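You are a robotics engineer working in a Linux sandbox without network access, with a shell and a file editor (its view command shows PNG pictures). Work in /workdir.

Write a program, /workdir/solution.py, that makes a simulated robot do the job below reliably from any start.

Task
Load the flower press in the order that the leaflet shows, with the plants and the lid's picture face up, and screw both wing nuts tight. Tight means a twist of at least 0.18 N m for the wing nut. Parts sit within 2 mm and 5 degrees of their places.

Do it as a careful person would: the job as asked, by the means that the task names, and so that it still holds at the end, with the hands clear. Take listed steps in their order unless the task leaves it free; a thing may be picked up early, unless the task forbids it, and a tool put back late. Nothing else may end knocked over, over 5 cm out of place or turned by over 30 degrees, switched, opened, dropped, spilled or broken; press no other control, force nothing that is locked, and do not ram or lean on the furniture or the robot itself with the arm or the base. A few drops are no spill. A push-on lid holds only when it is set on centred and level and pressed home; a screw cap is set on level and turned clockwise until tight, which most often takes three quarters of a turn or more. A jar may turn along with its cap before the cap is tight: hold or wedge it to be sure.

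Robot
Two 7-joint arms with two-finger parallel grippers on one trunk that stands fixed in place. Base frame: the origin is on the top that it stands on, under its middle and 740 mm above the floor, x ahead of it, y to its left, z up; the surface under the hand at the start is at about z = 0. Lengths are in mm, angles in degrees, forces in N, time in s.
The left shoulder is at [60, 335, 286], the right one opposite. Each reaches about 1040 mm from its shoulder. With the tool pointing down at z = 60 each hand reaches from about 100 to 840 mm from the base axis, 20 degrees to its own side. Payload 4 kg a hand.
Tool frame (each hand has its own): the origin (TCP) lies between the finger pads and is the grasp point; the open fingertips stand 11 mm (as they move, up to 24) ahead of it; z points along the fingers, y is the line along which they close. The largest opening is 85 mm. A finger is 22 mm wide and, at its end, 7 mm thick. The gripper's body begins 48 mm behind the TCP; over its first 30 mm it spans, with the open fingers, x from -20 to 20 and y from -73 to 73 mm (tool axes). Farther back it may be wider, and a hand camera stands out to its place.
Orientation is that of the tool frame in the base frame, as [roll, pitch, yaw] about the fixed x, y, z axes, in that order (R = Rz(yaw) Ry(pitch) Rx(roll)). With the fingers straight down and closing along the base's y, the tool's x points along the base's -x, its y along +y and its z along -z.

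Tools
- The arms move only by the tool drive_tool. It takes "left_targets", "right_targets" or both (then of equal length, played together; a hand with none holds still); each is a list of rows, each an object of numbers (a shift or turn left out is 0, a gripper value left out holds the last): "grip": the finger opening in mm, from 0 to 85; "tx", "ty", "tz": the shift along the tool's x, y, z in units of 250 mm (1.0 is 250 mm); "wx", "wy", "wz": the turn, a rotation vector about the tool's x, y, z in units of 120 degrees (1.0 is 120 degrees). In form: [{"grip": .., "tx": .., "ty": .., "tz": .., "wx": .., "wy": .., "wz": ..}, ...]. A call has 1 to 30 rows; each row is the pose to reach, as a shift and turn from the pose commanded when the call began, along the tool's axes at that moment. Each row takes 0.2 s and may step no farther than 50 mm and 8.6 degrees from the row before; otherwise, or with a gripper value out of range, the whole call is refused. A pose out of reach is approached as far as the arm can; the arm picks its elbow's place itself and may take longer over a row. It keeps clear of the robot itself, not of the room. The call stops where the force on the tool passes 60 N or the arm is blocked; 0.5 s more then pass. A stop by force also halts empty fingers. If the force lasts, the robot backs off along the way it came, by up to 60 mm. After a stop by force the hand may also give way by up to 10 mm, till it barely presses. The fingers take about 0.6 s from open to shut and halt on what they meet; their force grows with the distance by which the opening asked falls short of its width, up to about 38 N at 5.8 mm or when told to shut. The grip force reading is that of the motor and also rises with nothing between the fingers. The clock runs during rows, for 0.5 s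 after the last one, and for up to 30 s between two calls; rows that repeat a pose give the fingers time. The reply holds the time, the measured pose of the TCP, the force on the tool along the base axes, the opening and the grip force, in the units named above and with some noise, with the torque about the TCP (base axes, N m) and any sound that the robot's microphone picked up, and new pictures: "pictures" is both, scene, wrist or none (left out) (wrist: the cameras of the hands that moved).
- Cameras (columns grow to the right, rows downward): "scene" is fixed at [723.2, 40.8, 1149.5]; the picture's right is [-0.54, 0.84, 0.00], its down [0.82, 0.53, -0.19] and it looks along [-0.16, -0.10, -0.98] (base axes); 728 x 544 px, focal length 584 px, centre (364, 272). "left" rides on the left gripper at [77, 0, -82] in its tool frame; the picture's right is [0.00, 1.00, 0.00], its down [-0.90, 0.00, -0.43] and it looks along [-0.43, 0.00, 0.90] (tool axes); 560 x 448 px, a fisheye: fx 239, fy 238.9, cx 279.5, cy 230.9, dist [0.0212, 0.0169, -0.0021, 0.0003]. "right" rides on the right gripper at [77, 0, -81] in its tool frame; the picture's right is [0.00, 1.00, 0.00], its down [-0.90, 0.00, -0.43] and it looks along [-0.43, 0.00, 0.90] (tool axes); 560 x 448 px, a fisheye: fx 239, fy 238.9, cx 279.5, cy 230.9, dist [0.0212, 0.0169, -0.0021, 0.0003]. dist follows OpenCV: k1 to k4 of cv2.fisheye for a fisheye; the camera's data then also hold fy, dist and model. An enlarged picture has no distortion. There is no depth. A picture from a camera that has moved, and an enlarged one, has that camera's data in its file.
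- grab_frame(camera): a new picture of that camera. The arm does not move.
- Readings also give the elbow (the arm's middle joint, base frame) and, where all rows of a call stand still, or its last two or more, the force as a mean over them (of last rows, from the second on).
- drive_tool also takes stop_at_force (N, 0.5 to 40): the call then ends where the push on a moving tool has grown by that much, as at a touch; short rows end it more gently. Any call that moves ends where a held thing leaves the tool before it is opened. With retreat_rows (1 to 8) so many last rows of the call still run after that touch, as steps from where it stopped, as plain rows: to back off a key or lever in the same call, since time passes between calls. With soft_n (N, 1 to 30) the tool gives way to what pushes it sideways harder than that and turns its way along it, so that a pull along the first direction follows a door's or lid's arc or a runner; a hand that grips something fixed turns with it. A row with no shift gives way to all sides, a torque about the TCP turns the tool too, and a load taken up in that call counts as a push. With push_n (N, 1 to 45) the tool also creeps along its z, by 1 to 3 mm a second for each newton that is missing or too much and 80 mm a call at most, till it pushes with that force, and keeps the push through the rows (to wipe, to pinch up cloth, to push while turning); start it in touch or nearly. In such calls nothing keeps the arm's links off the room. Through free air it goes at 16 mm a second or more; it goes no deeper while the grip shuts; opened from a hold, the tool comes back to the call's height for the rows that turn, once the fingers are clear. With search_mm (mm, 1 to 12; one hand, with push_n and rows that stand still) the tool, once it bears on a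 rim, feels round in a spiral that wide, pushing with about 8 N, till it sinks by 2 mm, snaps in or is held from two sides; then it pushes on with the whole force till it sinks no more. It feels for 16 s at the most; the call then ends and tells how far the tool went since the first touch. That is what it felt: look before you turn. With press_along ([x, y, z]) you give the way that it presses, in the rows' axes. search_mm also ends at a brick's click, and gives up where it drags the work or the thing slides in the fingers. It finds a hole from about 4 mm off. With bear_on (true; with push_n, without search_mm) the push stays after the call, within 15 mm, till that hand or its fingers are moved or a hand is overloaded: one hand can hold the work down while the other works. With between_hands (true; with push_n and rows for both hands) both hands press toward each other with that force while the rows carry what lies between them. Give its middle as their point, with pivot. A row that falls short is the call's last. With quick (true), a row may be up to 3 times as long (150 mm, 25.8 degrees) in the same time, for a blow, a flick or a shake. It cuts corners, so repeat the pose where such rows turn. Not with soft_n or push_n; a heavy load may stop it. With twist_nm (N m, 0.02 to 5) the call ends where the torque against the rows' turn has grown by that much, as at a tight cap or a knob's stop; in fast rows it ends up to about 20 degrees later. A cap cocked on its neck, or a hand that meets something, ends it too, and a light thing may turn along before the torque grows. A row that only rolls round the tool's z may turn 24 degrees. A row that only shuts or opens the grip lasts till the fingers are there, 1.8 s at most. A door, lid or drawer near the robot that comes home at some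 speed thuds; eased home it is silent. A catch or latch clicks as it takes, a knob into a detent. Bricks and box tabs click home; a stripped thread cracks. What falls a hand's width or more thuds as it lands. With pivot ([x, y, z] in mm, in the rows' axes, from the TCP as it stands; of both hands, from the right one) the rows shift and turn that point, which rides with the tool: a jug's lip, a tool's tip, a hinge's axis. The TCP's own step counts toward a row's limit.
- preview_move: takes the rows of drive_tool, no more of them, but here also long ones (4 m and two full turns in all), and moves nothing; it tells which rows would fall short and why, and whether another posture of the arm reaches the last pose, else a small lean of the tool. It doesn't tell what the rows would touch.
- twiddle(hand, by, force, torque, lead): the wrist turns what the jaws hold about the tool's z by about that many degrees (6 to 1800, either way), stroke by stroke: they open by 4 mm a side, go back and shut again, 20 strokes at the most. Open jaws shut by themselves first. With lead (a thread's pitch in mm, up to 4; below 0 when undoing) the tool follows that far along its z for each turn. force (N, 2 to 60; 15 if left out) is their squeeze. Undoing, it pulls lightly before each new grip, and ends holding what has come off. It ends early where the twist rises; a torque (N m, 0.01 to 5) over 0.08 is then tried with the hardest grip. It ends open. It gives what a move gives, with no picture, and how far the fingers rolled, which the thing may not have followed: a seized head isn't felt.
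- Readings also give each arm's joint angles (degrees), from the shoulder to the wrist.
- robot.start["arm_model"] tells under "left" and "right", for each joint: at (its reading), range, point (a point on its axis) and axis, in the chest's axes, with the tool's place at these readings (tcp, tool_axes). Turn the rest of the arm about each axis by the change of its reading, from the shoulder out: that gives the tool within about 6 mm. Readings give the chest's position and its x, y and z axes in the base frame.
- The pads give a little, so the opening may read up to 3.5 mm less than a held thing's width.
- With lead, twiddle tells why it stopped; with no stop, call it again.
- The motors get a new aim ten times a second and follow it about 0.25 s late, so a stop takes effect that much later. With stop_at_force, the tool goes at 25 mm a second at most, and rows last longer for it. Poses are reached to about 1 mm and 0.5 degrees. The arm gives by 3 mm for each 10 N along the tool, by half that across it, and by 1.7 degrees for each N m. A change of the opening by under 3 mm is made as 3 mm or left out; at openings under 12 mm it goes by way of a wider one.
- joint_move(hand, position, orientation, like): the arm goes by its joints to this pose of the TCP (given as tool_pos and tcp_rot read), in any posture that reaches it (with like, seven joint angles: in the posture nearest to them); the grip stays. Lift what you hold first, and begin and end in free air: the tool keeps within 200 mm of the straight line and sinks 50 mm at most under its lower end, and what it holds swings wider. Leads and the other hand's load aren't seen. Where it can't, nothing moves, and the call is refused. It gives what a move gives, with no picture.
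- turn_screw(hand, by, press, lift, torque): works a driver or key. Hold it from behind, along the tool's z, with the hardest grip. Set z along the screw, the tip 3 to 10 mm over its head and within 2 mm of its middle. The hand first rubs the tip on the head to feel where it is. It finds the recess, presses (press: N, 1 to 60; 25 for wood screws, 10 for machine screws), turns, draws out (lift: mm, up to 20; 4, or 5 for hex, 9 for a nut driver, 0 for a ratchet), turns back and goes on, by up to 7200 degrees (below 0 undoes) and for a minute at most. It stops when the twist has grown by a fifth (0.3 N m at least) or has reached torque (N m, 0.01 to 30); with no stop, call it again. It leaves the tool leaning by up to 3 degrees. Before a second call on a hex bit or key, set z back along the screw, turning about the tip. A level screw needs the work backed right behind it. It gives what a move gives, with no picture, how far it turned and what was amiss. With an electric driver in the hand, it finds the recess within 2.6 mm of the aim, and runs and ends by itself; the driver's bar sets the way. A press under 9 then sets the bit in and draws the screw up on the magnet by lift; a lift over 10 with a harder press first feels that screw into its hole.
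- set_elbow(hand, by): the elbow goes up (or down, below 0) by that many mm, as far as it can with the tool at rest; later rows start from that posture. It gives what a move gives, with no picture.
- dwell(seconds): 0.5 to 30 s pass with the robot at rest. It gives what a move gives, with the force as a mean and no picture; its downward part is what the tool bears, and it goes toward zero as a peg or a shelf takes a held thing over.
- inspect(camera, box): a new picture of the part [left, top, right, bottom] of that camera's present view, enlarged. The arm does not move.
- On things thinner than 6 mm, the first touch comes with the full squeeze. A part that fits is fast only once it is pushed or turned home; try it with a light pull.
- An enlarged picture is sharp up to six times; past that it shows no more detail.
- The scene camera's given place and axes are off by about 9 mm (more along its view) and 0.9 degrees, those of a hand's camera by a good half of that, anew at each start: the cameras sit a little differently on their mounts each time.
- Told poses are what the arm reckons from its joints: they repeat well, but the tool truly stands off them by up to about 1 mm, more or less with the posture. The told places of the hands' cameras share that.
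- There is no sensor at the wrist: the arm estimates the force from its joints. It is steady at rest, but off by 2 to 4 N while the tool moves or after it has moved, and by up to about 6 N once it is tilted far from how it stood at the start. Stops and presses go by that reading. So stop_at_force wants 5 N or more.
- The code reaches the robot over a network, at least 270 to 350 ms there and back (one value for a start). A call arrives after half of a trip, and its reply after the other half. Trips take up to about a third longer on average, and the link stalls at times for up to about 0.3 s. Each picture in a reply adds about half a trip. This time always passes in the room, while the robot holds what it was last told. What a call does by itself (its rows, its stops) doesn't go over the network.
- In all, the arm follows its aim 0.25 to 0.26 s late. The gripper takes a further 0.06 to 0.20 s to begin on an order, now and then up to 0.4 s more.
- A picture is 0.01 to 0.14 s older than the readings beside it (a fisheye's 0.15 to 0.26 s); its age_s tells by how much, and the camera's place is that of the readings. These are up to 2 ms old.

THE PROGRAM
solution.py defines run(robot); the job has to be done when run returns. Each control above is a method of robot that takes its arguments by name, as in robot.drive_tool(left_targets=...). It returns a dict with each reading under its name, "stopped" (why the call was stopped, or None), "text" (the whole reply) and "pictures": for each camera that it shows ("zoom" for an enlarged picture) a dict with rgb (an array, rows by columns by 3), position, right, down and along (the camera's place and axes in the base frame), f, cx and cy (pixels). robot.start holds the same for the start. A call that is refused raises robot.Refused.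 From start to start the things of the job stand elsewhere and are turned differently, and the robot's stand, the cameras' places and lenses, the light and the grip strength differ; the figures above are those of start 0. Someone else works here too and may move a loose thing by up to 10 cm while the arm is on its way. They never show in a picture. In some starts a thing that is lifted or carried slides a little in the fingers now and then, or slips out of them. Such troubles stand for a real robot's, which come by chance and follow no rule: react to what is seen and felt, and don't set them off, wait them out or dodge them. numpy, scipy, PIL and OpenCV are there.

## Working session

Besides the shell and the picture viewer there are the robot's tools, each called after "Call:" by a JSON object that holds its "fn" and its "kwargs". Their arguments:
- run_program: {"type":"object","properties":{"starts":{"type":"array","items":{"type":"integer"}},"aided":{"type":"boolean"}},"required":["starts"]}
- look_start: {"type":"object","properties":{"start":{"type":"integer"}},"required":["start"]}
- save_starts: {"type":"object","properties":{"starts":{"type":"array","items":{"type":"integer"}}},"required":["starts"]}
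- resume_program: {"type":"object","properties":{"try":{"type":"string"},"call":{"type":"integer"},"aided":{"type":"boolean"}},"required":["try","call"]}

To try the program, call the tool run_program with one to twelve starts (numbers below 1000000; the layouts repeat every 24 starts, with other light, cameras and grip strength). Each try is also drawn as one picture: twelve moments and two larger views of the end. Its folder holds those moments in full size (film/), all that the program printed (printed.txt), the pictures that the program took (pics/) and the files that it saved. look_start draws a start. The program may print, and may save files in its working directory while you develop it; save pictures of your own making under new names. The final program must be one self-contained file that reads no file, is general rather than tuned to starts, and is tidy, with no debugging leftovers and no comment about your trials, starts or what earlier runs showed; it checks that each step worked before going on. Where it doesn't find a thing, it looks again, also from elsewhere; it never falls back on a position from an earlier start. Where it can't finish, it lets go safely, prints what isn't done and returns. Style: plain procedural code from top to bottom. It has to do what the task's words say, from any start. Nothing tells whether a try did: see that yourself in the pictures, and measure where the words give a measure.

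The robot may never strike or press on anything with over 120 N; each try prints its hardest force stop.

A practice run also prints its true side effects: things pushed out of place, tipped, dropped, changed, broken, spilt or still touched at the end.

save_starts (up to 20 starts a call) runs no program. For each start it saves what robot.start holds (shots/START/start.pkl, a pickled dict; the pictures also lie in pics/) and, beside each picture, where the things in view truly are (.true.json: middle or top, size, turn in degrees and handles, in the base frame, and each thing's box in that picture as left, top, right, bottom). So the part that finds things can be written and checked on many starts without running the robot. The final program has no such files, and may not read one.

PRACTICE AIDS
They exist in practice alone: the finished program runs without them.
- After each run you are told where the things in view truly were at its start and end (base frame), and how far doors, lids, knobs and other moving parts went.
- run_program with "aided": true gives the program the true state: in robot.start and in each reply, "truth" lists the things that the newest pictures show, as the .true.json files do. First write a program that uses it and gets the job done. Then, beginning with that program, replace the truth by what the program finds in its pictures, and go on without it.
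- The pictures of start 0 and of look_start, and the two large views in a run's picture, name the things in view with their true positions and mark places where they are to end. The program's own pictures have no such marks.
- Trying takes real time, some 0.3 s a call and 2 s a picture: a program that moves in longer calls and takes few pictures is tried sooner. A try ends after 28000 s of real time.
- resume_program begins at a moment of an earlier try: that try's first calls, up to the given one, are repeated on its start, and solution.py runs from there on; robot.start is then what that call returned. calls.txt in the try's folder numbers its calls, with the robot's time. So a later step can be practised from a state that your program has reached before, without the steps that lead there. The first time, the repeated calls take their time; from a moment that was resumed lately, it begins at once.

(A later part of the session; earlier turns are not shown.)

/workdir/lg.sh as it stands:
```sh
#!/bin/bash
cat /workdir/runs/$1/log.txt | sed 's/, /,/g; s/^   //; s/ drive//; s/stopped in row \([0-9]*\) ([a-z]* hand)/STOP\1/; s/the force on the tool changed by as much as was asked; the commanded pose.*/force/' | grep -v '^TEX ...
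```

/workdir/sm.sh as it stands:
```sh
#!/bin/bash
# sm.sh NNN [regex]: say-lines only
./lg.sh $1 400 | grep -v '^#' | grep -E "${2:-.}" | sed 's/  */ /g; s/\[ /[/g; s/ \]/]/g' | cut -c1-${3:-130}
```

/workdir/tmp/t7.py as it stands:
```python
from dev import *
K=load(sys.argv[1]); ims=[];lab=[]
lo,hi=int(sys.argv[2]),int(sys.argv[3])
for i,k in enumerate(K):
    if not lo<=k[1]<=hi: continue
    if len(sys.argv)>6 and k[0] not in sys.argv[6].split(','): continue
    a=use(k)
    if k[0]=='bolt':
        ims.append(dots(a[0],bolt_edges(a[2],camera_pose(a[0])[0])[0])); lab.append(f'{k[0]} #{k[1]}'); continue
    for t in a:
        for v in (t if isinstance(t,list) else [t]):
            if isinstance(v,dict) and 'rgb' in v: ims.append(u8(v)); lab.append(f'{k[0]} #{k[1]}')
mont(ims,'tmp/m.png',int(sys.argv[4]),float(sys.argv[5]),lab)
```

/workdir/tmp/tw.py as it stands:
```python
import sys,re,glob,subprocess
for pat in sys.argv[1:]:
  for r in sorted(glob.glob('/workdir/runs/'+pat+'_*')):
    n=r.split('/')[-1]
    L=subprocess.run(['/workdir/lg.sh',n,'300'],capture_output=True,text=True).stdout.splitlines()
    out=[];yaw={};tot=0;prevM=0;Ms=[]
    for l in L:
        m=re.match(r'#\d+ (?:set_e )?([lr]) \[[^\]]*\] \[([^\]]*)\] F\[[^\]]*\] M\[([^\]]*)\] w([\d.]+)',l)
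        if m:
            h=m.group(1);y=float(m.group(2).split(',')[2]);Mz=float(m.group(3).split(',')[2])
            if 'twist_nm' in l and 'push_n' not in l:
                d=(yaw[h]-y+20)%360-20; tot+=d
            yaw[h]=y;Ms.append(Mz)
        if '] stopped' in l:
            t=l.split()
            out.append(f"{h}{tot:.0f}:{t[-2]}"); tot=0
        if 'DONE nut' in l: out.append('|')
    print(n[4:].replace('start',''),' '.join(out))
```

Call:
{"fn": "run_program", "kwargs": {"starts": [118,279,218,110,120,212,237,258,272,121,122,123]}}

```text
start 118: the program ran to its end; ended at 2346 s after 1237 calls; force stops 0; side effects: none; picture: runs/040_start118/film.png
truly, at the start (base frame, mm): flower press base middle [461.0, 22.0, 30.0], turned 81.0 degrees; corrugated card middle [464.0, -263.0, 20.0], turned 90.0 degrees; daisy sheet middle [628.0, -263.0, 20.0], turned 90.0 degrees; blotter middle [382.0, -263.0, 20.0], turned 90.0 degrees; corrugated card middle [628.0, 263.0, 20.0], turned 90.0 degrees; fern sheet middle [464.0, 263.0, 20.0], turned 90.0 degrees; blotter middle [546.0, 263.0, 20.0], turned 90.0 degrees; corrugated card middle [546.0, -263.0, 20.0], turned 90.0 degrees; press lid middle [404.0, 273.0, 22.0], turned 90.0 degrees; brass washer middle [590.0, -396.0, 20.0], turned 90.0 degrees; brass washer middle [590.0, 396.0, 20.0], turned 90.0 degrees; wing nut middle [453.0, -450.0, 7.0], turned 110.0 degrees; wing nut middle [433.0, 426.0, 7.0], turned 20.0 degrees; fern sheet board middle [505.0, 290.0, 11.0], turned 90.0 degrees; flower press leaflet middle [224.0, 12.0, 133.0], turned 89.0 degrees; daisy sheet board middle [505.0, -290.0, 11.0], turned 90.0 degrees
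truly, at the end (base frame, mm): flower press base middle [434.0, 27.0, 30.0], turned 77.0 degrees; corrugated card middle [434.0, 27.0, 36.0], turned 78.0 degrees; daisy sheet middle [434.0, 27.0, 19.0], turned 77.0 degrees; blotter middle [434.0, 27.0, 22.0], turned 77.0 degrees; corrugated card middle [434.0, 26.0, 26.0], turned 77.0 degrees; fern sheet middle [435.0, 27.0, 29.0], turned 77.0 degrees; blotter middle [434.0, 28.0, 32.0], turned 78.0 degrees; corrugated card middle [433.0, 27.0, 16.0], turned 77.0 degrees; press lid middle [434.0, 26.0, 44.0], turned 78.0 degrees; brass washer middle [416.0, -53.0, 51.0], turned 88.0 degrees; brass washer middle [452.0, 107.0, 51.0], turned 101.0 degrees; wing nut middle [416.0, -53.0, 62.0], turned -148.0 degrees; wing nut middle [452.0, 107.0, 62.0], turned 81.0 degrees; daisy sheet board middle [503.0, -290.0, 11.0], turned 90.0 degrees; fern sheet board middle [506.0, 287.0, 11.0], turned 90.0 degrees
The press is loaded and both wing nuts are tight.

start 279: the program ran to its end; ended at 1294 s after 712 calls; force stops 0; side effects: none; picture: runs/040_start279/film.png
truly, at the start (base frame, mm): flower press base middle [488.0, 2.0, 30.0], turned 100.0 degrees; corrugated card middle [467.0, -249.0, 20.0], turned 87.0 degrees; daisy sheet middle [631.0, -257.0, 20.0], turned 87.0 degrees; blotter middle [385.0, -246.0, 20.0], turned 87.0 degrees; corrugated card middle [638.0, 275.0, 20.0], turned 86.0 degrees; fern sheet middle [474.0, 286.0, 20.0], turned 86.0 degrees; blotter middle [556.0, 281.0, 20.0], turned 86.0 degrees; corrugated card middle [549.0, -253.0, 20.0], turned 87.0 degrees; press lid middle [401.0, 252.0, 24.0], turned 99.0 degrees; brass washer middle [586.0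, -388.0, 20.0], turned 87.0 degrees; brass washer middle [609.0, 411.0, 20.0], turned 86.0 degrees; wing nut middle [479.0, -385.0, 16.0], turned -5.0 degrees; wing nut middle [534.0, 416.0, 19.0], turned 176.0 degrees; fern sheet board middle [517.0, 310.0, 11.0], turned 86.0 degrees; flower press leaflet middle [210.0, -32.0, 133.0], turned 93.0 degrees; daisy sheet board middle [506.0, -278.0, 11.0], turned 87.0 degrees
truly, at the end (base frame, mm): flower press base middle [492.0, 3.0, 30.0], turned 98.0 degrees; corrugated card middle [492.0, 3.0, 26.0], turned 98.0 degrees; daisy sheet middle [493.0, 3.0, 19.0], turned 98.0 degrees; blotter middle [493.0, 3.0, 22.0], turned 97.0 degrees; corrugated card middle [492.0, 3.0, 36.0], turned 98.0 degrees; fern sheet middle [492.0, 3.0, 29.0], turned 98.0 degrees; blotter middle [492.0, 3.0, 32.0], turned 97.0 degrees; corrugated card middle [493.0, 3.0, 16.0], turned 97.0 degrees; press lid middle [492.0, 3.0, 44.0], turned 98.0 degrees; brass washer middle [503.0, -78.0, 51.0], turned 85.0 degrees; brass washer middle [481.0, 84.0, 51.0], turned 81.0 degrees; wing nut middle [503.0, -78.0, 62.0], turned -146.0 degrees; wing nut middle [481.0, 84.0, 62.0], turned 75.0 degrees; fern sheet board middle [517.0, 311.0, 11.0], turned 86.0 degrees; daisy sheet board middle [507.0, -278.0, 11.0], turned 87.0 degrees
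The press is loaded and both wing nuts are tight.

start 218: the program ran to its end; ended at 1353 s after 714 calls; force stops 0; side effects: none; picture: runs/040_start218/film.png
truly, at the start (base frame, mm): flower press base middle [494.0, 1.0, 30.0], turned 78.0 degrees; corrugated card middle [469.0, -275.0, 20.0], turned 90.0 degrees; daisy sheet middle [633.0, -275.0, 20.0], turned 90.0 degrees; blotter middle [387.0, -275.0, 20.0], turned 90.0 degrees; corrugated card middle [628.0, 263.0, 20.0], turned 90.0 degrees; fern sheet middle [464.0, 263.0, 20.0], turned 90.0 degrees; blotter middle [546.0, 263.0, 20.0], turned 90.0 degrees; corrugated card middle [551.0, -275.0, 20.0], turned 90.0 degrees; press lid middle [382.0, 263.0, 24.0], turned 90.0 degrees; brass washer middle [595.0, -408.0, 20.0], turned 90.0 degrees; brass washer middle [590.0, 396.0, 20.0], turned 90.0 degrees; wing nut middle [477.0, -417.0, 16.0], turned -62.0 degrees; wing nut middle [545.0, 392.0, 16.0], turned -146.0 degrees; daisy sheet board middle [510.0, -302.0, 11.0], turned 90.0 degrees; fern sheet board middle [505.0, 290.0, 11.0], turned 90.0 degrees; flower press leaflet middle [212.0, 9.0, 133.0], turned 90.0 degrees
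truly, at the end (base frame, mm): flower press base middle [497.0, 1.0, 30.0], turned 76.0 degrees; corrugated card middle [497.0, 2.0, 16.0], turned 75.0 degrees; daisy sheet middle [497.0, 2.0, 19.0], turned 75.0 degrees; blotter middle [497.0, 0.0, 22.0], turned 75.0 degrees; corrugated card middle [498.0, 1.0, 36.0], turned 76.0 degrees; fern sheet middle [497.0, 0.0, 29.0], turned 75.0 degrees; blotter middle [497.0, 0.0, 32.0], turned 75.0 degrees; corrugated card middle [497.0, 0.0, 26.0], turned 75.0 degrees; press lid middle [498.0, 1.0, 44.0], turned 76.0 degrees; brass washer middle [477.0, -79.0, 51.0], turned 90.0 degrees; brass washer middle [518.0, 80.0, 51.0], turned 81.0 degrees; wing nut middle [476.0, -78.0, 62.0], turned -138.0 degrees; wing nut middle [518.0, 80.0, 62.0], turned 66.0 degrees; daisy sheet board middle [510.0, -302.0, 11.0], turned 90.0 degrees; fern sheet board middle [505.0, 290.0, 11.0], turned 90.0 degrees
The press is loaded and both wing nuts are tight.

start 110: the program ran to its end; ended at 1597 s after 828 calls; force stops 0; side effects: none; picture: runs/040_start110/film.png
truly, at the start (base frame, mm): flower press base middle [453.0, 89.0, 30.0], turned 121.0 degrees; corrugated card middle [414.0, -220.0, 20.0], turned 91.0 degrees; daisy sheet middle [578.0, -217.0, 20.0], turned 91.0 degrees; blotter middle [332.0, -221.0, 20.0], turned 91.0 degrees; corrugated card middle [584.0, 325.0, 20.0], turned 91.0 degrees; fern sheet middle [420.0, 322.0, 20.0], turned 91.0 degrees; blotter middle [502.0, 323.0, 20.0], turned 91.0 degrees; corrugated card middle [496.0, -218.0, 20.0], turned 91.0 degrees; press lid middle [255.0, 333.0, 17.0], turned -15.0 degrees; brass washer middle [542.0, -351.0, 20.0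], turned 91.0 degrees; brass washer middle [543.0, 457.0, 20.0], turned 91.0 degrees; wing nut middle [606.0, -385.0, 6.0], turned -31.0 degrees; wing nut middle [500.0, 449.0, 15.0], turned 13.0 degrees; fern sheet board middle [460.0, 349.0, 11.0], turned 91.0 degrees; daisy sheet board middle [455.0, -246.0, 11.0], turned 91.0 degrees; flower press leaflet middle [168.0, 45.0, 133.0], turned 90.0 degrees
truly, at the end (base frame, mm): flower press base middle [458.0, 92.0, 30.0], turned 120.0 degrees; corrugated card middle [458.0, 91.0, 16.0], turned 120.0 degrees; daisy sheet middle [458.0, 91.0, 19.0], turned 120.0 degrees; blotter middle [459.0, 91.0, 22.0], turned 120.0 degrees; corrugated card middle [458.0, 92.0, 36.0], turned 120.0 degrees; fern sheet middle [458.0, 92.0, 29.0], turned 120.0 degrees; blotter middle [459.0, 93.0, 32.0], turned 120.0 degrees; corrugated card middle [458.0, 92.0, 26.0], turned 120.0 degrees; press lid middle [459.0, 91.0, 44.0], turned -60.0 degrees; brass washer middle [499.0, 20.0, 51.0], turned 82.0 degrees; brass washer middle [417.0, 163.0, 51.0], turned 90.0 degrees; wing nut middle [500.0, 21.0, 62.0], turned 34.0 degrees; wing nut middle [417.0, 163.0, 62.0], turned 76.0 degrees; fern sheet board middle [461.0, 350.0, 11.0], turned 91.0 degrees; daisy sheet board middle [455.0, -246.0, 11.0], turned 91.0 degrees
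The press is loaded and both wing nuts are tight.

start 120: the program ran to its end; ended at 1384 s after 734 calls; force stops 0; side effects: none; picture: runs/040_start120/film.png
truly, at the start (base frame, mm): flower press base middle [468.0, -55.0, 30.0], turned 116.0 degrees; corrugated card middle [422.0, -333.0, 20.0], turned 97.0 degrees; daisy sheet middle [585.0, -314.0, 20.0], turned 97.0 degrees; blotter middle [340.0, -342.0, 20.0], turned 97.0 degrees; corrugated card middle [585.0, 234.0, 20.0], turned 86.0 degrees; fern sheet middle [421.0, 244.0, 20.0], turned 86.0 degrees; blotter middle [503.0, 239.0, 20.0], turned 86.0 degrees; corrugated card middle [503.0, -323.0, 20.0], turned 97.0 degrees; press lid middle [284.0, 298.0, 18.0], turned 139.0 degrees; brass washer middle [562.0, -450.0, 20.0], turned 97.0 degrees; brass washer middle [556.0, 369.0, 20.0], turned 86.0 degrees; wing nut middle [489.0, -480.0, 16.0], turned 7.0 degrees; wing nut middle [400.0, 372.0, 15.0], turned -31.0 degrees; daisy sheet board middle [465.0, -355.0, 11.0], turned 97.0 degrees; fern sheet board middle [464.0, 269.0, 11.0], turned 86.0 degrees; flower press leaflet middle [162.0, -49.0, 133.0], turned 91.0 degrees
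truly, at the end (base frame, mm): flower press base middle [471.0, -55.0, 30.0], turned 114.0 degrees; corrugated card middle [471.0, -55.0, 26.0], turned 114.0 degrees; daisy sheet middle [471.0, -54.0, 19.0], turned 114.0 degrees; blotter middle [471.0, -55.0, 22.0], turned 114.0 degrees; corrugated card middle [470.0, -54.0, 36.0], turned 114.0 degrees; fern sheet middle [470.0, -54.0, 29.0], turned 114.0 degrees; blotter middle [471.0, -54.0, 32.0], turned 114.0 degrees; corrugated card middle [471.0, -55.0, 16.0], turned 114.0 degrees; press lid middle [470.0, -54.0, 44.0], turned 114.0 degrees; brass washer middle [504.0, -130.0, 51.0], turned 94.0 degrees; brass washer middle [437.0, 20.0, 51.0], turned 82.0 degrees; wing nut middle [504.0, -129.0, 62.0], turned -133.0 degrees; wing nut middle [437.0, 20.0, 62.0], turned 75.0 degrees; daisy sheet board middle [465.0, -355.0, 11.0], turned 97.0 degrees; fern sheet board middle [464.0, 269.0, 11.0], turned 86.0 degrees
The press is loaded and both wing nuts are tight.

start 212: the program ran to its end; ended at 1311 s after 721 calls; force stops 0; side effects: none; picture: runs/040_start212/film.png
truly, at the start (base frame, mm): flower press base middle [479.0, -9.0, 30.0], turned 96.0 degrees; corrugated card middle [474.0, -266.0, 20.0], turned 91.0 degrees; daisy sheet middle [638.0, -264.0, 20.0], turned 91.0 degrees; blotter middle [392.0, -267.0, 20.0], turned 91.0 degrees; corrugated card middle [631.0, 265.0, 20.0], turned 92.0 degrees; fern sheet middle [467.0, 259.0, 20.0], turned 92.0 degrees; blotter middle [549.0, 262.0, 20.0], turned 92.0 degrees; corrugated card middle [556.0, -265.0, 20.0], turned 91.0 degrees; press lid middle [385.0, 257.0, 24.0], turned 92.0 degrees; brass washer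 middle [601.0, -398.0, 20.0], turned 91.0 degrees; brass washer middle [589.0, 397.0, 20.0], turned 92.0 degrees; wing nut middle [513.0, -434.0, 6.0], turned 20.0 degrees; wing nut middle [432.0, 399.0, 16.0], turned 127.0 degrees; flower press leaflet middle [207.0, -35.0, 133.0], turned 88.0 degrees; fern sheet board middle [507.0, 288.0, 11.0], turned 92.0 degrees; daisy sheet board middle [515.0, -292.0, 11.0], turned 91.0 degrees
truly, at the end (base frame, mm): flower press base middle [484.0, -9.0, 30.0], turned 93.0 degrees; corrugated card middle [484.0, -9.0, 16.0], turned 93.0 degrees; daisy sheet middle [484.0, -10.0, 19.0], turned 93.0 degrees; blotter middle [484.0, -9.0, 22.0], turned 93.0 degrees; corrugated card middle [485.0, -9.0, 36.0], turned 93.0 degrees; fern sheet middle [485.0, -8.0, 29.0], turned 93.0 degrees; blotter middle [485.0, -9.0, 32.0], turned 93.0 degrees; corrugated card middle [485.0, -9.0, 26.0], turned 93.0 degrees; press lid middle [485.0, -9.0, 44.0], turned 93.0 degrees; brass washer middle [489.0, -91.0, 51.0], turned 89.0 degrees; brass washer middle [481.0, 73.0, 51.0], turned 90.0 degrees; wing nut middle [489.0, -91.0, 62.0], turned -143.0 degrees; wing nut middle [480.0, 73.0, 62.0], turned 75.0 degrees; fern sheet board middle [507.0, 288.0, 11.0], turned 92.0 degrees; daisy sheet board middle [515.0, -292.0, 11.0], turned 91.0 degrees
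The press is loaded and both wing nuts are tight.

start 237: the program ran to its end; ended at 1328 s after 701 calls; force stops 0; side effects: none; picture: runs/040_start237/film.png
truly, at the start (base frame, mm): flower press base middle [480.0, -34.0, 30.0], turned 85.0 degrees; corrugated card middle [422.0, -323.0, 20.0], turned 90.0 degrees; daisy sheet middle [586.0, -323.0, 20.0], turned 90.0 degrees; blotter middle [340.0, -323.0, 20.0], turned 90.0 degrees; corrugated card middle [577.0, 210.0, 20.0], turned 91.0 degrees; fern sheet middle [413.0, 207.0, 20.0], turned 91.0 degrees; blotter middle [495.0, 208.0, 20.0], turned 91.0 degrees; corrugated card middle [504.0, -323.0, 20.0], turned 90.0 degrees; press lid middle [284.0, 244.0, 20.0], turned 6.0 degrees; brass washer middle [548.0, -456.0, 20.0], turned 90.0 degrees; brass washer middle [537.0, 342.0, 20.0], turned 91.0 degrees; wing nut middle [511.0, -452.0, 16.0], turned -148.0 degrees; wing nut middle [417.0, 359.0, 15.0], turned 26.0 degrees; fern sheet board middle [454.0, 234.0, 11.0], turned 91.0 degrees; daisy sheet board middle [463.0, -350.0, 11.0], turned 90.0 degrees; flower press leaflet middle [159.0, -50.0, 133.0], turned 89.0 degrees
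truly, at the end (base frame, mm): flower press base middle [483.0, -33.0, 30.0], turned 83.0 degrees; corrugated card middle [482.0, -33.0, 26.0], turned 82.0 degrees; daisy sheet middle [482.0, -32.0, 19.0], turned 83.0 degrees; blotter middle [482.0, -32.0, 22.0], turned 83.0 degrees; corrugated card middle [483.0, -33.0, 36.0], turned 82.0 degrees; fern sheet middle [483.0, -34.0, 29.0], turned 83.0 degrees; blotter middle [482.0, -34.0, 32.0], turned 82.0 degrees; corrugated card middle [482.0, -33.0, 16.0], turned 83.0 degrees; press lid middle [483.0, -34.0, 44.0], turned -97.0 degrees; brass washer middle [472.0, -115.0, 51.0], turned 87.0 degrees; brass washer middle [493.0, 48.0, 51.0], turned 90.0 degrees; wing nut middle [472.0, -115.0, 62.0], turned -150.0 degrees; wing nut middle [493.0, 48.0, 62.0], turned 76.0 degrees; daisy sheet board middle [463.0, -350.0, 11.0], turned 90.0 degrees; fern sheet board middle [454.0, 234.0, 11.0], turned 91.0 degrees
The press is loaded and both wing nuts are tight.

start 258: the program ran to its end; ended at 1343 s after 753 calls; force stops 0; side effects: none; picture: runs/040_start258/film.png
truly, at the start (base frame, mm): flower press base middle [477.0, -51.0, 30.0], turned 103.0 degrees; corrugated card middle [413.0, -330.0, 20.0], turned 91.0 degrees; daisy sheet middle [577.0, -327.0, 20.0], turned 91.0 degrees; blotter middle [331.0, -331.0, 20.0], turned 91.0 degrees; corrugated card middle [576.0, 209.0, 20.0], turned 88.0 degrees; fern sheet middle [412.0, 214.0, 20.0], turned 88.0 degrees; blotter middle [494.0, 211.0, 20.0], turned 88.0 degrees; corrugated card middle [495.0, -329.0, 20.0], turned 91.0 degrees; press lid middle [262.0, 234.0, 18.0], turned 9.0 degrees; brass washer middle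 [542.0, -461.0, 20.0], turned 91.0 degrees; brass washer middle [542.0, 343.0, 20.0], turned 88.0 degrees; wing nut middle [623.0, -479.0, 10.0], turned -104.0 degrees; wing nut middle [382.0, 343.0, 15.0], turned 78.0 degrees; fern sheet board middle [454.0, 239.0, 11.0], turned 88.0 degrees; daisy sheet board middle [455.0, -356.0, 11.0], turned 91.0 degrees; flower press leaflet middle [160.0, -33.0, 133.0], turned 89.0 degrees
truly, at the end (base frame, mm): flower press base middle [481.0, -49.0, 30.0], turned 100.0 degrees; corrugated card middle [481.0, -49.0, 26.0], turned 99.0 degrees; daisy sheet middle [482.0, -49.0, 19.0], turned 99.0 degrees; blotter middle [481.0, -49.0, 22.0], turned 99.0 degrees; corrugated card middle [481.0, -48.0, 36.0], turned 100.0 degrees; fern sheet middle [482.0, -50.0, 29.0], turned 100.0 degrees; blotter middle [481.0, -49.0, 32.0], turned 99.0 degrees; corrugated card middle [481.0, -49.0, 16.0], turned 99.0 degrees; press lid middle [481.0, -48.0, 44.0], turned -80.0 degrees; brass washer middle [495.0, -129.0, 51.0], turned 88.0 degrees; brass washer middle [467.0, 32.0, 51.0], turned 85.0 degrees; wing nut middle [495.0, -130.0, 62.0], turned -1.0 degrees; wing nut middle [467.0, 32.0, 62.0], turned 81.0 degrees; daisy sheet board middle [455.0, -356.0, 11.0], turned 91.0 degrees; fern sheet board middle [454.0, 239.0, 11.0], turned 88.0 degrees
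The press is loaded and both wing nuts are tight.

start 272: the program ran to its end; ended at 1345 s after 710 calls; force stops 0; side effects: none; picture: runs/040_start272/film.png
truly, at the start (base frame, mm): flower press base middle [466.0, -3.0, 30.0], turned 115.0 degrees; corrugated card middle [468.0, -292.0, 20.0], turned 92.0 degrees; daisy sheet middle [632.0, -287.0, 20.0], turned 92.0 degrees; blotter middle [386.0, -295.0, 20.0], turned 92.0 degrees; corrugated card middle [631.0, 260.0, 20.0], turned 88.0 degrees; fern sheet middle [467.0, 266.0, 20.0], turned 88.0 degrees; blotter middle [549.0, 263.0, 20.0], turned 88.0 degrees; corrugated card middle [550.0, -290.0, 20.0], turned 92.0 degrees; press lid middle [396.0, 267.0, 24.0], turned 88.0 degrees; brass washer middle [598.0, -421.0, 20.0], turned 92.0 degrees; brass washer middle [598.0, 394.0, 20.0], turned 88.0 degrees; wing nut middle [549.0, -420.0, 16.0], turned 41.0 degrees; wing nut middle [432.0, 415.0, 15.0], turned -21.0 degrees; daisy sheet board middle [510.0, -318.0, 11.0], turned 92.0 degrees; fern sheet board middle [509.0, 291.0, 11.0], turned 88.0 degrees; flower press leaflet middle [214.0, -42.0, 133.0], turned 90.0 degrees
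truly, at the end (base frame, mm): flower press base middle [468.0, -3.0, 30.0], turned 113.0 degrees; corrugated card middle [468.0, -3.0, 16.0], turned 113.0 degrees; daisy sheet middle [467.0, -3.0, 19.0], turned 112.0 degrees; blotter middle [469.0, -3.0, 22.0], turned 113.0 degrees; corrugated card middle [467.0, -3.0, 36.0], turned 113.0 degrees; fern sheet middle [468.0, -3.0, 29.0], turned 113.0 degrees; blotter middle [468.0, -3.0, 32.0], turned 113.0 degrees; corrugated card middle [468.0, -3.0, 26.0], turned 113.0 degrees; press lid middle [467.0, -4.0, 44.0], turned 113.0 degrees; brass washer middle [499.0, -79.0, 51.0], turned 90.0 degrees; brass washer middle [435.0, 72.0, 51.0], turned 84.0 degrees; wing nut middle [499.0, -79.0, 62.0], turned -148.0 degrees; wing nut middle [436.0, 73.0, 62.0], turned 76.0 degrees; daisy sheet board middle [509.0, -318.0, 11.0], turned 92.0 degrees; fern sheet board middle [509.0, 294.0, 11.0], turned 87.0 degrees
The press is loaded and both wing nuts are tight.

start 121: the program ran to its end; ended at 1316 s after 696 calls; force stops 0; side effects: none; picture: runs/040_start121/film.png
truly, at the start (base frame, mm): flower press base middle [480.0, 34.0, 30.0], turned 105.0 degrees; corrugated card middle [467.0, -262.0, 20.0], turned 90.0 degrees; daisy sheet middle [631.0, -263.0, 20.0], turned 90.0 degrees; blotter middle [385.0, -261.0, 20.0], turned 90.0 degrees; corrugated card middle [628.0, 263.0, 20.0], turned 90.0 degrees; fern sheet middle [464.0, 263.0, 20.0], turned 90.0 degrees; blotter middle [546.0, 263.0, 20.0], turned 90.0 degrees; corrugated card middle [549.0, -262.0, 20.0], turned 90.0 degrees; press lid middle [382.0, 263.0, 24.0], turned 90.0 degrees; brass washer middle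 [592.0, -395.0, 20.0], turned 90.0 degrees; brass washer middle [590.0, 396.0, 20.0], turned 90.0 degrees; wing nut middle [517.0, -395.0, 19.0], turned 180.0 degrees; wing nut middle [420.0, 401.0, 16.0], turned 158.0 degrees; daisy sheet board middle [508.0, -289.0, 11.0], turned 90.0 degrees; fern sheet board middle [505.0, 290.0, 11.0], turned 90.0 degrees; flower press leaflet middle [228.0, -73.0, 133.0], turned 92.0 degrees
truly, at the end (base frame, mm): flower press base middle [486.0, 35.0, 30.0], turned 104.0 degrees; corrugated card middle [486.0, 36.0, 16.0], turned 104.0 degrees; daisy sheet middle [487.0, 36.0, 19.0], turned 104.0 degrees; blotter middle [487.0, 35.0, 22.0], turned 104.0 degrees; corrugated card middle [486.0, 35.0, 36.0], turned 104.0 degrees; fern sheet middle [486.0, 36.0, 29.0], turned 104.0 degrees; blotter middle [487.0, 34.0, 32.0], turned 104.0 degrees; corrugated card middle [486.0, 35.0, 26.0], turned 104.0 degrees; press lid middle [486.0, 35.0, 44.0], turned 104.0 degrees; brass washer middle [507.0, -44.0, 51.0], turned 88.0 degrees; brass washer middle [465.0, 114.0, 51.0], turned 89.0 degrees; wing nut middle [507.0, -44.0, 62.0], turned -2.0 degrees; wing nut middle [466.0, 115.0, 62.0], turned 72.0 degrees; fern sheet board middle [505.0, 290.0, 11.0], turned 90.0 degrees; daisy sheet board middle [508.0, -289.0, 11.0], turned 90.0 degrees
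The press is loaded and both wing nuts are tight.

start 122: the program ran to its end; ended at 1383 s after 731 calls; force stops 0; side effects: none; picture: runs/040_start122/film.png
truly, at the start (base frame, mm): flower press base middle [494.0, 1.0, 30.0], turned 78.0 degrees; corrugated card middle [469.0, -275.0, 20.0], turned 90.0 degrees; daisy sheet middle [633.0, -275.0, 20.0], turned 90.0 degrees; blotter middle [387.0, -275.0, 20.0], turned 90.0 degrees; corrugated card middle [628.0, 263.0, 20.0], turned 90.0 degrees; fern sheet middle [464.0, 263.0, 20.0], turned 90.0 degrees; blotter middle [546.0, 263.0, 20.0], turned 90.0 degrees; corrugated card middle [551.0, -275.0, 20.0], turned 90.0 degrees; press lid middle [382.0, 263.0, 24.0], turned 90.0 degrees; brass washer middle [595.0, -408.0, 20.0], turned 90.0 degrees; brass washer middle [590.0, 396.0, 20.0], turned 90.0 degrees; wing nut middle [477.0, -417.0, 16.0], turned -62.0 degrees; wing nut middle [545.0, 392.0, 16.0], turned -146.0 degrees; daisy sheet board middle [510.0, -302.0, 11.0], turned 90.0 degrees; fern sheet board middle [505.0, 290.0, 11.0], turned 90.0 degrees; flower press leaflet middle [212.0, 9.0, 133.0], turned 90.0 degrees
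truly, at the end (base frame, mm): flower press base middle [500.0, 0.0, 30.0], turned 77.0 degrees; corrugated card middle [500.0, 0.0, 16.0], turned 78.0 degrees; daisy sheet middle [499.0, 0.0, 19.0], turned 77.0 degrees; blotter middle [499.0, 0.0, 22.0], turned 77.0 degrees; corrugated card middle [500.0, 1.0, 36.0], turned 78.0 degrees; fern sheet middle [499.0, -1.0, 29.0], turned 77.0 degrees; blotter middle [499.0, -1.0, 32.0], turned 77.0 degrees; corrugated card middle [499.0, 0.0, 26.0], turned 77.0 degrees; press lid middle [500.0, -1.0, 44.0], turned 78.0 degrees; brass washer middle [481.0, -80.0, 51.0], turned 88.0 degrees; brass washer middle [518.0, 80.0, 51.0], turned 90.0 degrees; wing nut middle [482.0, -80.0, 62.0], turned -143.0 degrees; wing nut middle [518.0, 80.0, 62.0], turned 78.0 degrees; daisy sheet board middle [510.0, -302.0, 11.0], turned 90.0 degrees; fern sheet board middle [505.0, 290.0, 11.0], turned 90.0 degrees
The press is loaded and both wing nuts are tight.

start 123: the program ran to its end; ended at 1356 s after 714 calls; force stops 0; side effects: none; picture: runs/040_start123/film.png
truly, at the start (base frame, mm): flower press base middle [471.0, 32.0, 30.0], turned 87.0 degrees; corrugated card middle [415.0, -226.0, 20.0], turned 94.0 degrees; daisy sheet middle [578.0, -215.0, 20.0], turned 94.0 degrees; blotter middle [333.0, -231.0, 20.0], turned 94.0 degrees; corrugated card middle [578.0, 313.0, 20.0], turned 90.0 degrees; fern sheet middle [414.0, 313.0, 20.0], turned 90.0 degrees; blotter middle [496.0, 313.0, 20.0], turned 90.0 degrees; corrugated card middle [496.0, -220.0, 20.0], turned 94.0 degrees; press lid middle [251.0, 351.0, 17.0], turned 21.0 degrees; brass washer middle [549.0, -350.0,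 20.0], turned 94.0 degrees; brass washer middle [540.0, 446.0, 20.0], turned 90.0 degrees; wing nut middle [467.0, -369.0, 15.0], turned -80.0 degrees; wing nut middle [401.0, 458.0, 15.0], turned 139.0 degrees; daisy sheet board middle [457.0, -250.0, 11.0], turned 94.0 degrees; fern sheet board middle [455.0, 340.0, 11.0], turned 90.0 degrees; flower press leaflet middle [165.0, 14.0, 133.0], turned 91.0 degrees
truly, at the end (base frame, mm): flower press base middle [472.0, 32.0, 30.0], turned 85.0 degrees; corrugated card middle [472.0, 32.0, 26.0], turned 84.0 degrees; daisy sheet middle [472.0, 31.0, 19.0], turned 84.0 degrees; blotter middle [473.0, 31.0, 22.0], turned 85.0 degrees; corrugated card middle [473.0, 32.0, 36.0], turned 85.0 degrees; fern sheet middle [473.0, 33.0, 29.0], turned 85.0 degrees; blotter middle [472.0, 31.0, 32.0], turned 85.0 degrees; corrugated card middle [473.0, 32.0, 16.0], turned 85.0 degrees; press lid middle [473.0, 32.0, 44.0], turned -95.0 degrees; brass washer middle [465.0, -50.0, 51.0], turned 93.0 degrees; brass washer middle [479.0, 113.0, 51.0], turned 88.0 degrees; wing nut middle [465.0, -49.0, 62.0], turned -146.0 degrees; wing nut middle [480.0, 114.0, 62.0], turned 76.0 degrees; fern sheet board middle [455.0, 340.0, 11.0], turned 90.0 degrees; daisy sheet board middle [457.0, -250.0, 11.0], turned 94.0 degrees
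The press is loaded and both wing nuts are tight.
```

```bash
cd /workdir; python3 tmp/tw.py 040; for r in runs/040_*; do echo "$r $(grep -cE 'MISSED|FAILED' $r/log.txt) $(grep -c 'left the' $r/log.txt)"; done; ./sm.sh 040_start118 'plate|close|cal|FAILED|MISSED|seated|DONE|shifted|beside|drag|face|entered' 90 | head -150
```

```text
110 l1825:0.38 | r1974:0.34 | l119:0.89 r11:0.41 l1:0.9
118 l1777:0.24 l62:0.65 | r1750:0.0 r140:0.26 r70:0.35 | l60:0.18 l30:0.68 r26:0.73 l2:0.7 r2:0.84
120 l1836:0.47 | r1984:0.92 | l105:0.81 r1:0.77 l1:0.96
121 l1823:0.51 | r2026:0.78 | l120:0.62 r2:0.7 l1:0.69
122 l1824:0.48 | r1941:0.24 r20:0.36 | l139:0.62 r12:0.41 l3:0.38
123 l1840:0.49 | r2010:0.51 | l115:0.55 r4:0.53 l10:0.52
212 l1846:0.61 | r1995:0.81 | l97:0.9 r1:0.9 l2:0.68
218 l1819:0.44 | r1990:0.64 | l122:1.0 r1:0.63 l1:0.69
237 l1856:0.47 | r1999:0.6 | l96:0.44 r2:0.63 l2:0.66
258 l1810:0.38 | r2030:0.61 | l129:0.63 r2:0.61 l2:0.64
272 l1830:0.43 | r1990:0.36 | l115:0.76 r3:0.72 l1:0.75
279 l1772:0.24 l57:0.49 | r1999:0.74 | l92:0.17 l14:0.81 r2:0.76 l2:0.77
runs/040_start110 1 0
runs/040_start118 5 4
runs/040_start120 0 0
runs/040_start121 0 0
runs/040_start122 1 2
runs/040_start123 0 0
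runs/040_start212 0 0
runs/040_start218 0 0
runs/040_start237 0 0
runs/040_start258 0 0
runs/040_start272 1 0
runs/040_start279 0 0
[15 28s] cal left 5 [-3.39 -1.99 -3.71 -0.64 0.33 -0.43] [460.67 21.7 14.] 81.39 0.44
[36 65s] cal right 6 [-1.3 2.76 -5.89 0.22 0.14 -0.15] [459.87 22.27 14.] 81.32 0.63
[49 81s] plate card [462.84 -261.52 22.71] 89.84 3.19
[50 81s] plate card [544.31 -262.49 23.93] 90.08 1.15
[51 81s] plate blotter [381.17 -262.3 21.85] 90.11 0.87
[52 81s] plate daisy [625.2 -262.78 23.93] 90.55 1.64
[56 90s] close card [543.53 -262.77 25.43] 89.88 0.56 0.92
[59 95s] close card [544.15 -264.32 36.01] 90.04 7.24 0.8
[63 102s] MISSED 66.0
[70 113s] close card [461.89 -262.91 22.12] 89.7 0.95 1.0
[75 123s] close card [543.3 -263.18 26.26] 90.09 1.43 0.96
[79 133s] close card [462.38 -263.17 22.96] 89.77 1.49 1.0
[86 147s] plate card [544.77 -262.38 22.96] 90.16 1.67
[87 147s] plate daisy [598.82 -271.47 65.9] 90.38 2.0
[88 147s] plate card [463.39 -261.78 22.5] 90.09 0.63
[89 147s] plate daisy [626.72 -262.75 22.05] 90.56 0.92
[90 147s] plate blotter [381.07 -262.76 21.73] 90.01 1.11
[94 162s] close card [462.38 -262.33 21.6] 90.16 0.72 0.82
[97 167s] close card [531.4 -265.77 41.16] 90.11 2.22 0.8
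[100 170s] close card [541.49 -265.04 38.05] 90.06 2.08 0.8
[105 178s] plate card [544.84 -262.67 22.86] 90.15 0.37
[106 178s] plate daisy [598.49 -271.38 66.78] 90.65 1.9
[107 178s] plate daisy [617.77 -257.57 30.26] 91.0 2.91
[108 178s] plate card [463.25 -262.66 23.34] 90.09 0.75
[109 178s] plate blotter [380.75 -262.18 21.65] 90.29 0.84
[113 193s] close card [460.39 -261.34 16.49] 90.15 4.24 0.8
[117 197s] close card [544.92 -262.51 22.27] 89.95 1.29 0.98
[121 202s] close card [458.16 -259.04 7.78] 90.01 25.6 0.85
[126 210s] plate card [544.91 -262.45 22.77] 90.19 0.59
[127 210s] plate daisy [597.06 -284.56 69.61] 91.18 3.13
[128 210s] plate card [463.28 -262.37 22.71] 90.14 1.3
[129 210s] plate daisy [627.48 -261.73 21.] 89.81 1.7
[130 210s] plate blotter [380.79 -262.19 21.45] 90.27 0.86
[134 225s] close card [461.39 -262.29 19.85] 90.06 0.33 0.8
[138 229s] close card [544.6 -262.33 22.63] 90.04 0.53 0.92
[142 234s] close card [461.85 -262.45 21.22] 89.99 0.46 0.82
[147 242s] plate card [544.96 -262.49 22.78] 90.05 0.45
[148 242s] plate daisy [598.69 -270.66 66.48] 90.14 2.41
[149 242s] plate card [463.35 -262.49 23.27] 90.09 1.32
[150 242s] plate daisy [626.97 -262.1 21.95] 89.78 0.74
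[151 242s] plate blotter [380.78 -262.33 21.25] 90.31 0.9
[152 242s] plate None [603.84 -74.95 4.82] -0.66 3.67
[156 257s] close card [458.02 -258.84 7.74] 90.02 24.94 0.88
[164 269s] plate card [544.75 -262.41 22.84] 90.11 0.95
[165 269s] plate daisy [598.53 -271.49 66.62] 90.83 2.18
[166 269s] plate daisy [626. -262.69 23.15] 90.36 1.59
[167 269s] plate blotter [380.98 -262.57 21.9] 90.12 1.36
[171 285s] close card [461.66 -262.02 19.93] 90.17 1.18 0.8
[175 290s] close card [544.31 -262.51 23.96] 89.83 0.94 0.95
[179 294s] close card [462.03 -262.15 21.2] 90.06 0.25 0.8
[184 302s] plate card [544.72 -262.49 22.68] 90.09 0.64
[185 302s] plate daisy [598.4 -271.22 66.84] 90.46 2.77
[186 302s] plate daisy [626.24 -262.14 22.68] 89.87 0.67
[187 302s] plate card [463.22 -262.4 23.25] 90.12 0.73
[188 302s] plate blotter [380.94 -262.41 21.96] 90.3 0.55
[192 319s] close card [461.45 -262.07 19.86] 90.1 0.74 0.8
[196 324s] close card [543.19 -262.98 26.21] 89.96 1.67 0.95
[200 333s] close card [461.25 -263.56 20.3] 89.82 0.66 1.0
[208 350s] plate card [545.14 -262.47 22.56] 90.08 0.72
[209 350s] plate daisy [598.81 -271.45 66.54] 90.78 2.88
[210 350s] plate card [463.37 -262.86 24.04] 90.11 0.71
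[211 350s] plate daisy [626.95 -262.46 22.03] 89.99 0.1
[212 350s] plate blotter [380.54 -262.49 20.92] 90.26 1.25
[213 350s] plate blotter [603.99 -74.23 3.72] -0.93 4.18
[217 366s] close card [461.61 -262.05 20.31] 90.15 1.01 0.8
[221 371s] close card [543.86 -262.75 25.46] 89.93 0.76 0.98
[226 380s] close card [461.05 -263.6 19.62] 89.76 1.05 1.0
[233 396s] plate card [545.09 -262.7 22.48] 90.15 0.31
[234 396s] plate daisy [598.79 -271.43 66.57] 90.63 1.92
[235 396s] plate daisy [626.45 -262.77 22.61] 90.23 1.05
[236 396s] plate card [463.25 -262.74 22.16] 90.09 2.25
[237 396s] plate blotter [380.84 -262.57 21.59] 90.24 1.74
[241 412s] close card [462.15 -262.54 21.13] 89.99 0.26 0.8
[245 416s] close card [543.2 -262.67 26.35] 89.94 1.85 0.96
[249 426s] close card [461.32 -263.4 20.12] 89.82 0.86 1.0
[256 440s] plate card [544.86 -262.52 22.72] 90.06 0.42
[257 440s] plate daisy [599.17 -270.61 65.7] 90.08 3.02
[258 440s] plate card [463.28 -262.2 22.73] 90.07 0.76
[259 440s] plate daisy [627.75 -262.31 20.39] 90.07 2.21
[260 440s] plate blotter [380.71 -262.65 21.36] 90.14 0.53
[264 457s] close card [461.95 -262.08 20.81] 90.11 0.29 0.8
[268 461s] close card [543.86 -262.84 24.7] 90.01 0.77 0.98
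[273 471s] close card [460.77 -263.7 18.69] 89.73 2.12 1.0
[280 486s] plate card [544.73 -262.91 23.] 90.29 1.0
[281 486s] plate daisy [596.9 -284.2 69.47] 91.01 2.44
[282 486s] plate card [463.18 -262.11 23.28] 90.1 1.13
[283 486s] plate blotter [380.47 -262.64 20.94] 90.06 1.19
[287 501s] close card [462.16 -262.23 21.43] 89.92 0.5 0.82
[291 506s] close card [544.41 -262.51 23.64] 89.99 0.19 0.96
[295 510s] close card [461.4 -262.04 19.56] 90.08 1.16 0.8
[300 518s] plate card [545.06 -262.81 22.1] 90.26 1.12
[301 518s] plate daisy [598.68 -270.56 66.1] 90.07 2.33
[302 518s] plate card [463.24 -262.6 22.83] 90.12 0.51
[303 518s] plate daisy [628.05 -262.53 19.76] 90.34 2.76
[304 518s] plate blotter [380.7 -262.99 21.18] 90.04 0.72
[305 518s] plate blotter [459.21 2.18 31.85] 81.61 1.38
[309 535s] close card [462.14 -262.52 21.72] 90.0 0.74 0.8
[313 540s] close card [543.24 -263.35 26.61] 90.27 1.78 0.97
[317 549s] close card [461.45 -263.31 20.74] 89.78 0.71 1.0
[325 566s] plate card [544.63 -262.44 23.4] 90.12 1.32
[326 566s] plate daisy [598.56 -270.32 66.88] 90.17 2.06
[327 566s] plate card [463.31 -262.43 23.37] 90.11 0.93
[328 566s] plate daisy [627.2 -261.82 21.61] 89.84 1.5
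[329 566s] plate blotter [381.04 -262.7 22.13] 90.09 1.49
[332 581s] close card [544.92 -262.7 21.6] 90.01 0.64 0.89
[335 592s] drag [548.92 -262.7 21.6] [-8. -0. 0.] [-0.02 0.7 -0.98]
[340 601s] close card [537.81 -262.78 21.75] 90.0 0.33 0.88
[343 611s] drag [541.62 -262.78 21.75] [-7.63 0. 0.] [-3.62 -0.62 -1.13]
[348 620s] close card [531.84 -263.05 21.5] 90.02 0.3 0.94
[357 634s] FAILED to thread card
[362 640s] plate card [531.53 -262.24 22.69] 90.34 0.28
[363 640s] plate card [461.23 -262.49 22.66] 90.14 0.81
[364 640s] plate daisy [625.26 -262.3 21.22] 90.24 1.07
[365 640s] plate blotter [379.29 -262.68 22.12] 90.13 0.3
[368 655s] close card [531.68 -262.69 21.12] 90.34 0.48 0.78
[386 679s] entered True
[390 686s] seated card card
[395 691s] close daisy [624.53 -262.77 20.95] 90.0 0.87 1.0
[404 708s] FAILED to thread daisy
[409 713s] plate daisy [506.16 -2.41 15.08] 80.33 23.48
[410 713s] plate blotter [543.87 261.2 25.56] 89.84 0.57
[411 713s] plate fern [462.66 262.55 23.84] 89.92 0.96
[412 713s] plate card [456.55 -229.64 46.42] 90.05 0.46
[413 713s] plate lid [402.72 256.93 20.41] 90.23 2.64
[414 713s] plate card [629.41 257.25 20.83] 92.51 5.14
[417 732s] close daisy [505.4 -2.49 12.73] 80.35 20.72 0.9
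[429 763s] shifted [-29.64 4.65 0.] [-30.3 4.7 0.]
[439 779s] plate daisy [504.4 -3.24 5.22] 81.8 1.5
[440 779s] plate fern [462.91 256.22 21.85] 90.46 3.44
[441 779s] plate blotter [384.3 -238.43 57.61] 90.52 2.14
[442 779s] plate lid [405.92 245.43 45.81] 90.23 16.62
[443 779s] plate blotter [544.18 262.34 24.21] 90.0 1.3
[444 779s] plate card [629.28 256.91 21.23] 92.79 4.93
[447 801s] close daisy [504.38 -2.91 3.47] 81.66 1.29 1.0
[450 813s] drag [504.38 -2.91 3.47] [21.98 -3.22 -0.] [0.42 0.11 -1.66]
[455 823s] close daisy [522.94 -5.46 3.84] 81.66 0.46 1.0
[458 827s] close daisy [523.13 -5.03 3.54] 81.69 0.18 1.0
[482 860s] entered True
[486 866s] seated daisy daisy
[491 871s] close blotter [379.21 -262.96 21.54] 90.01 3.03 0.99
[494 875s] close blotter [379. -262.81 20.83] 90.04 0.92 0.99
[515 904s] entered True
[519 910s] seated blotter blotter
[525 919s] close card [627.97 261.79 22.23] 90.09 0.23 1.0
[549 952s] entered True
[553 958s] seated card card
[558 962s] close fern [464.24 262.25 21.49] 90.12 0.53 1.0
[561 974s] drag [460.24 262.24 21.49] [8. 0.02 -0.] [-1.14 -1.24 -0.67]
[566 982s] close fern [470.77 262. 21.53] 90.11 0.28 1.0
[589 1013s] entered True
```

```bash
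cd /workdir; python3 tmp/t7.py 040_start118 53 140 4 0.85 hover,between
```

```text
(no output)
```

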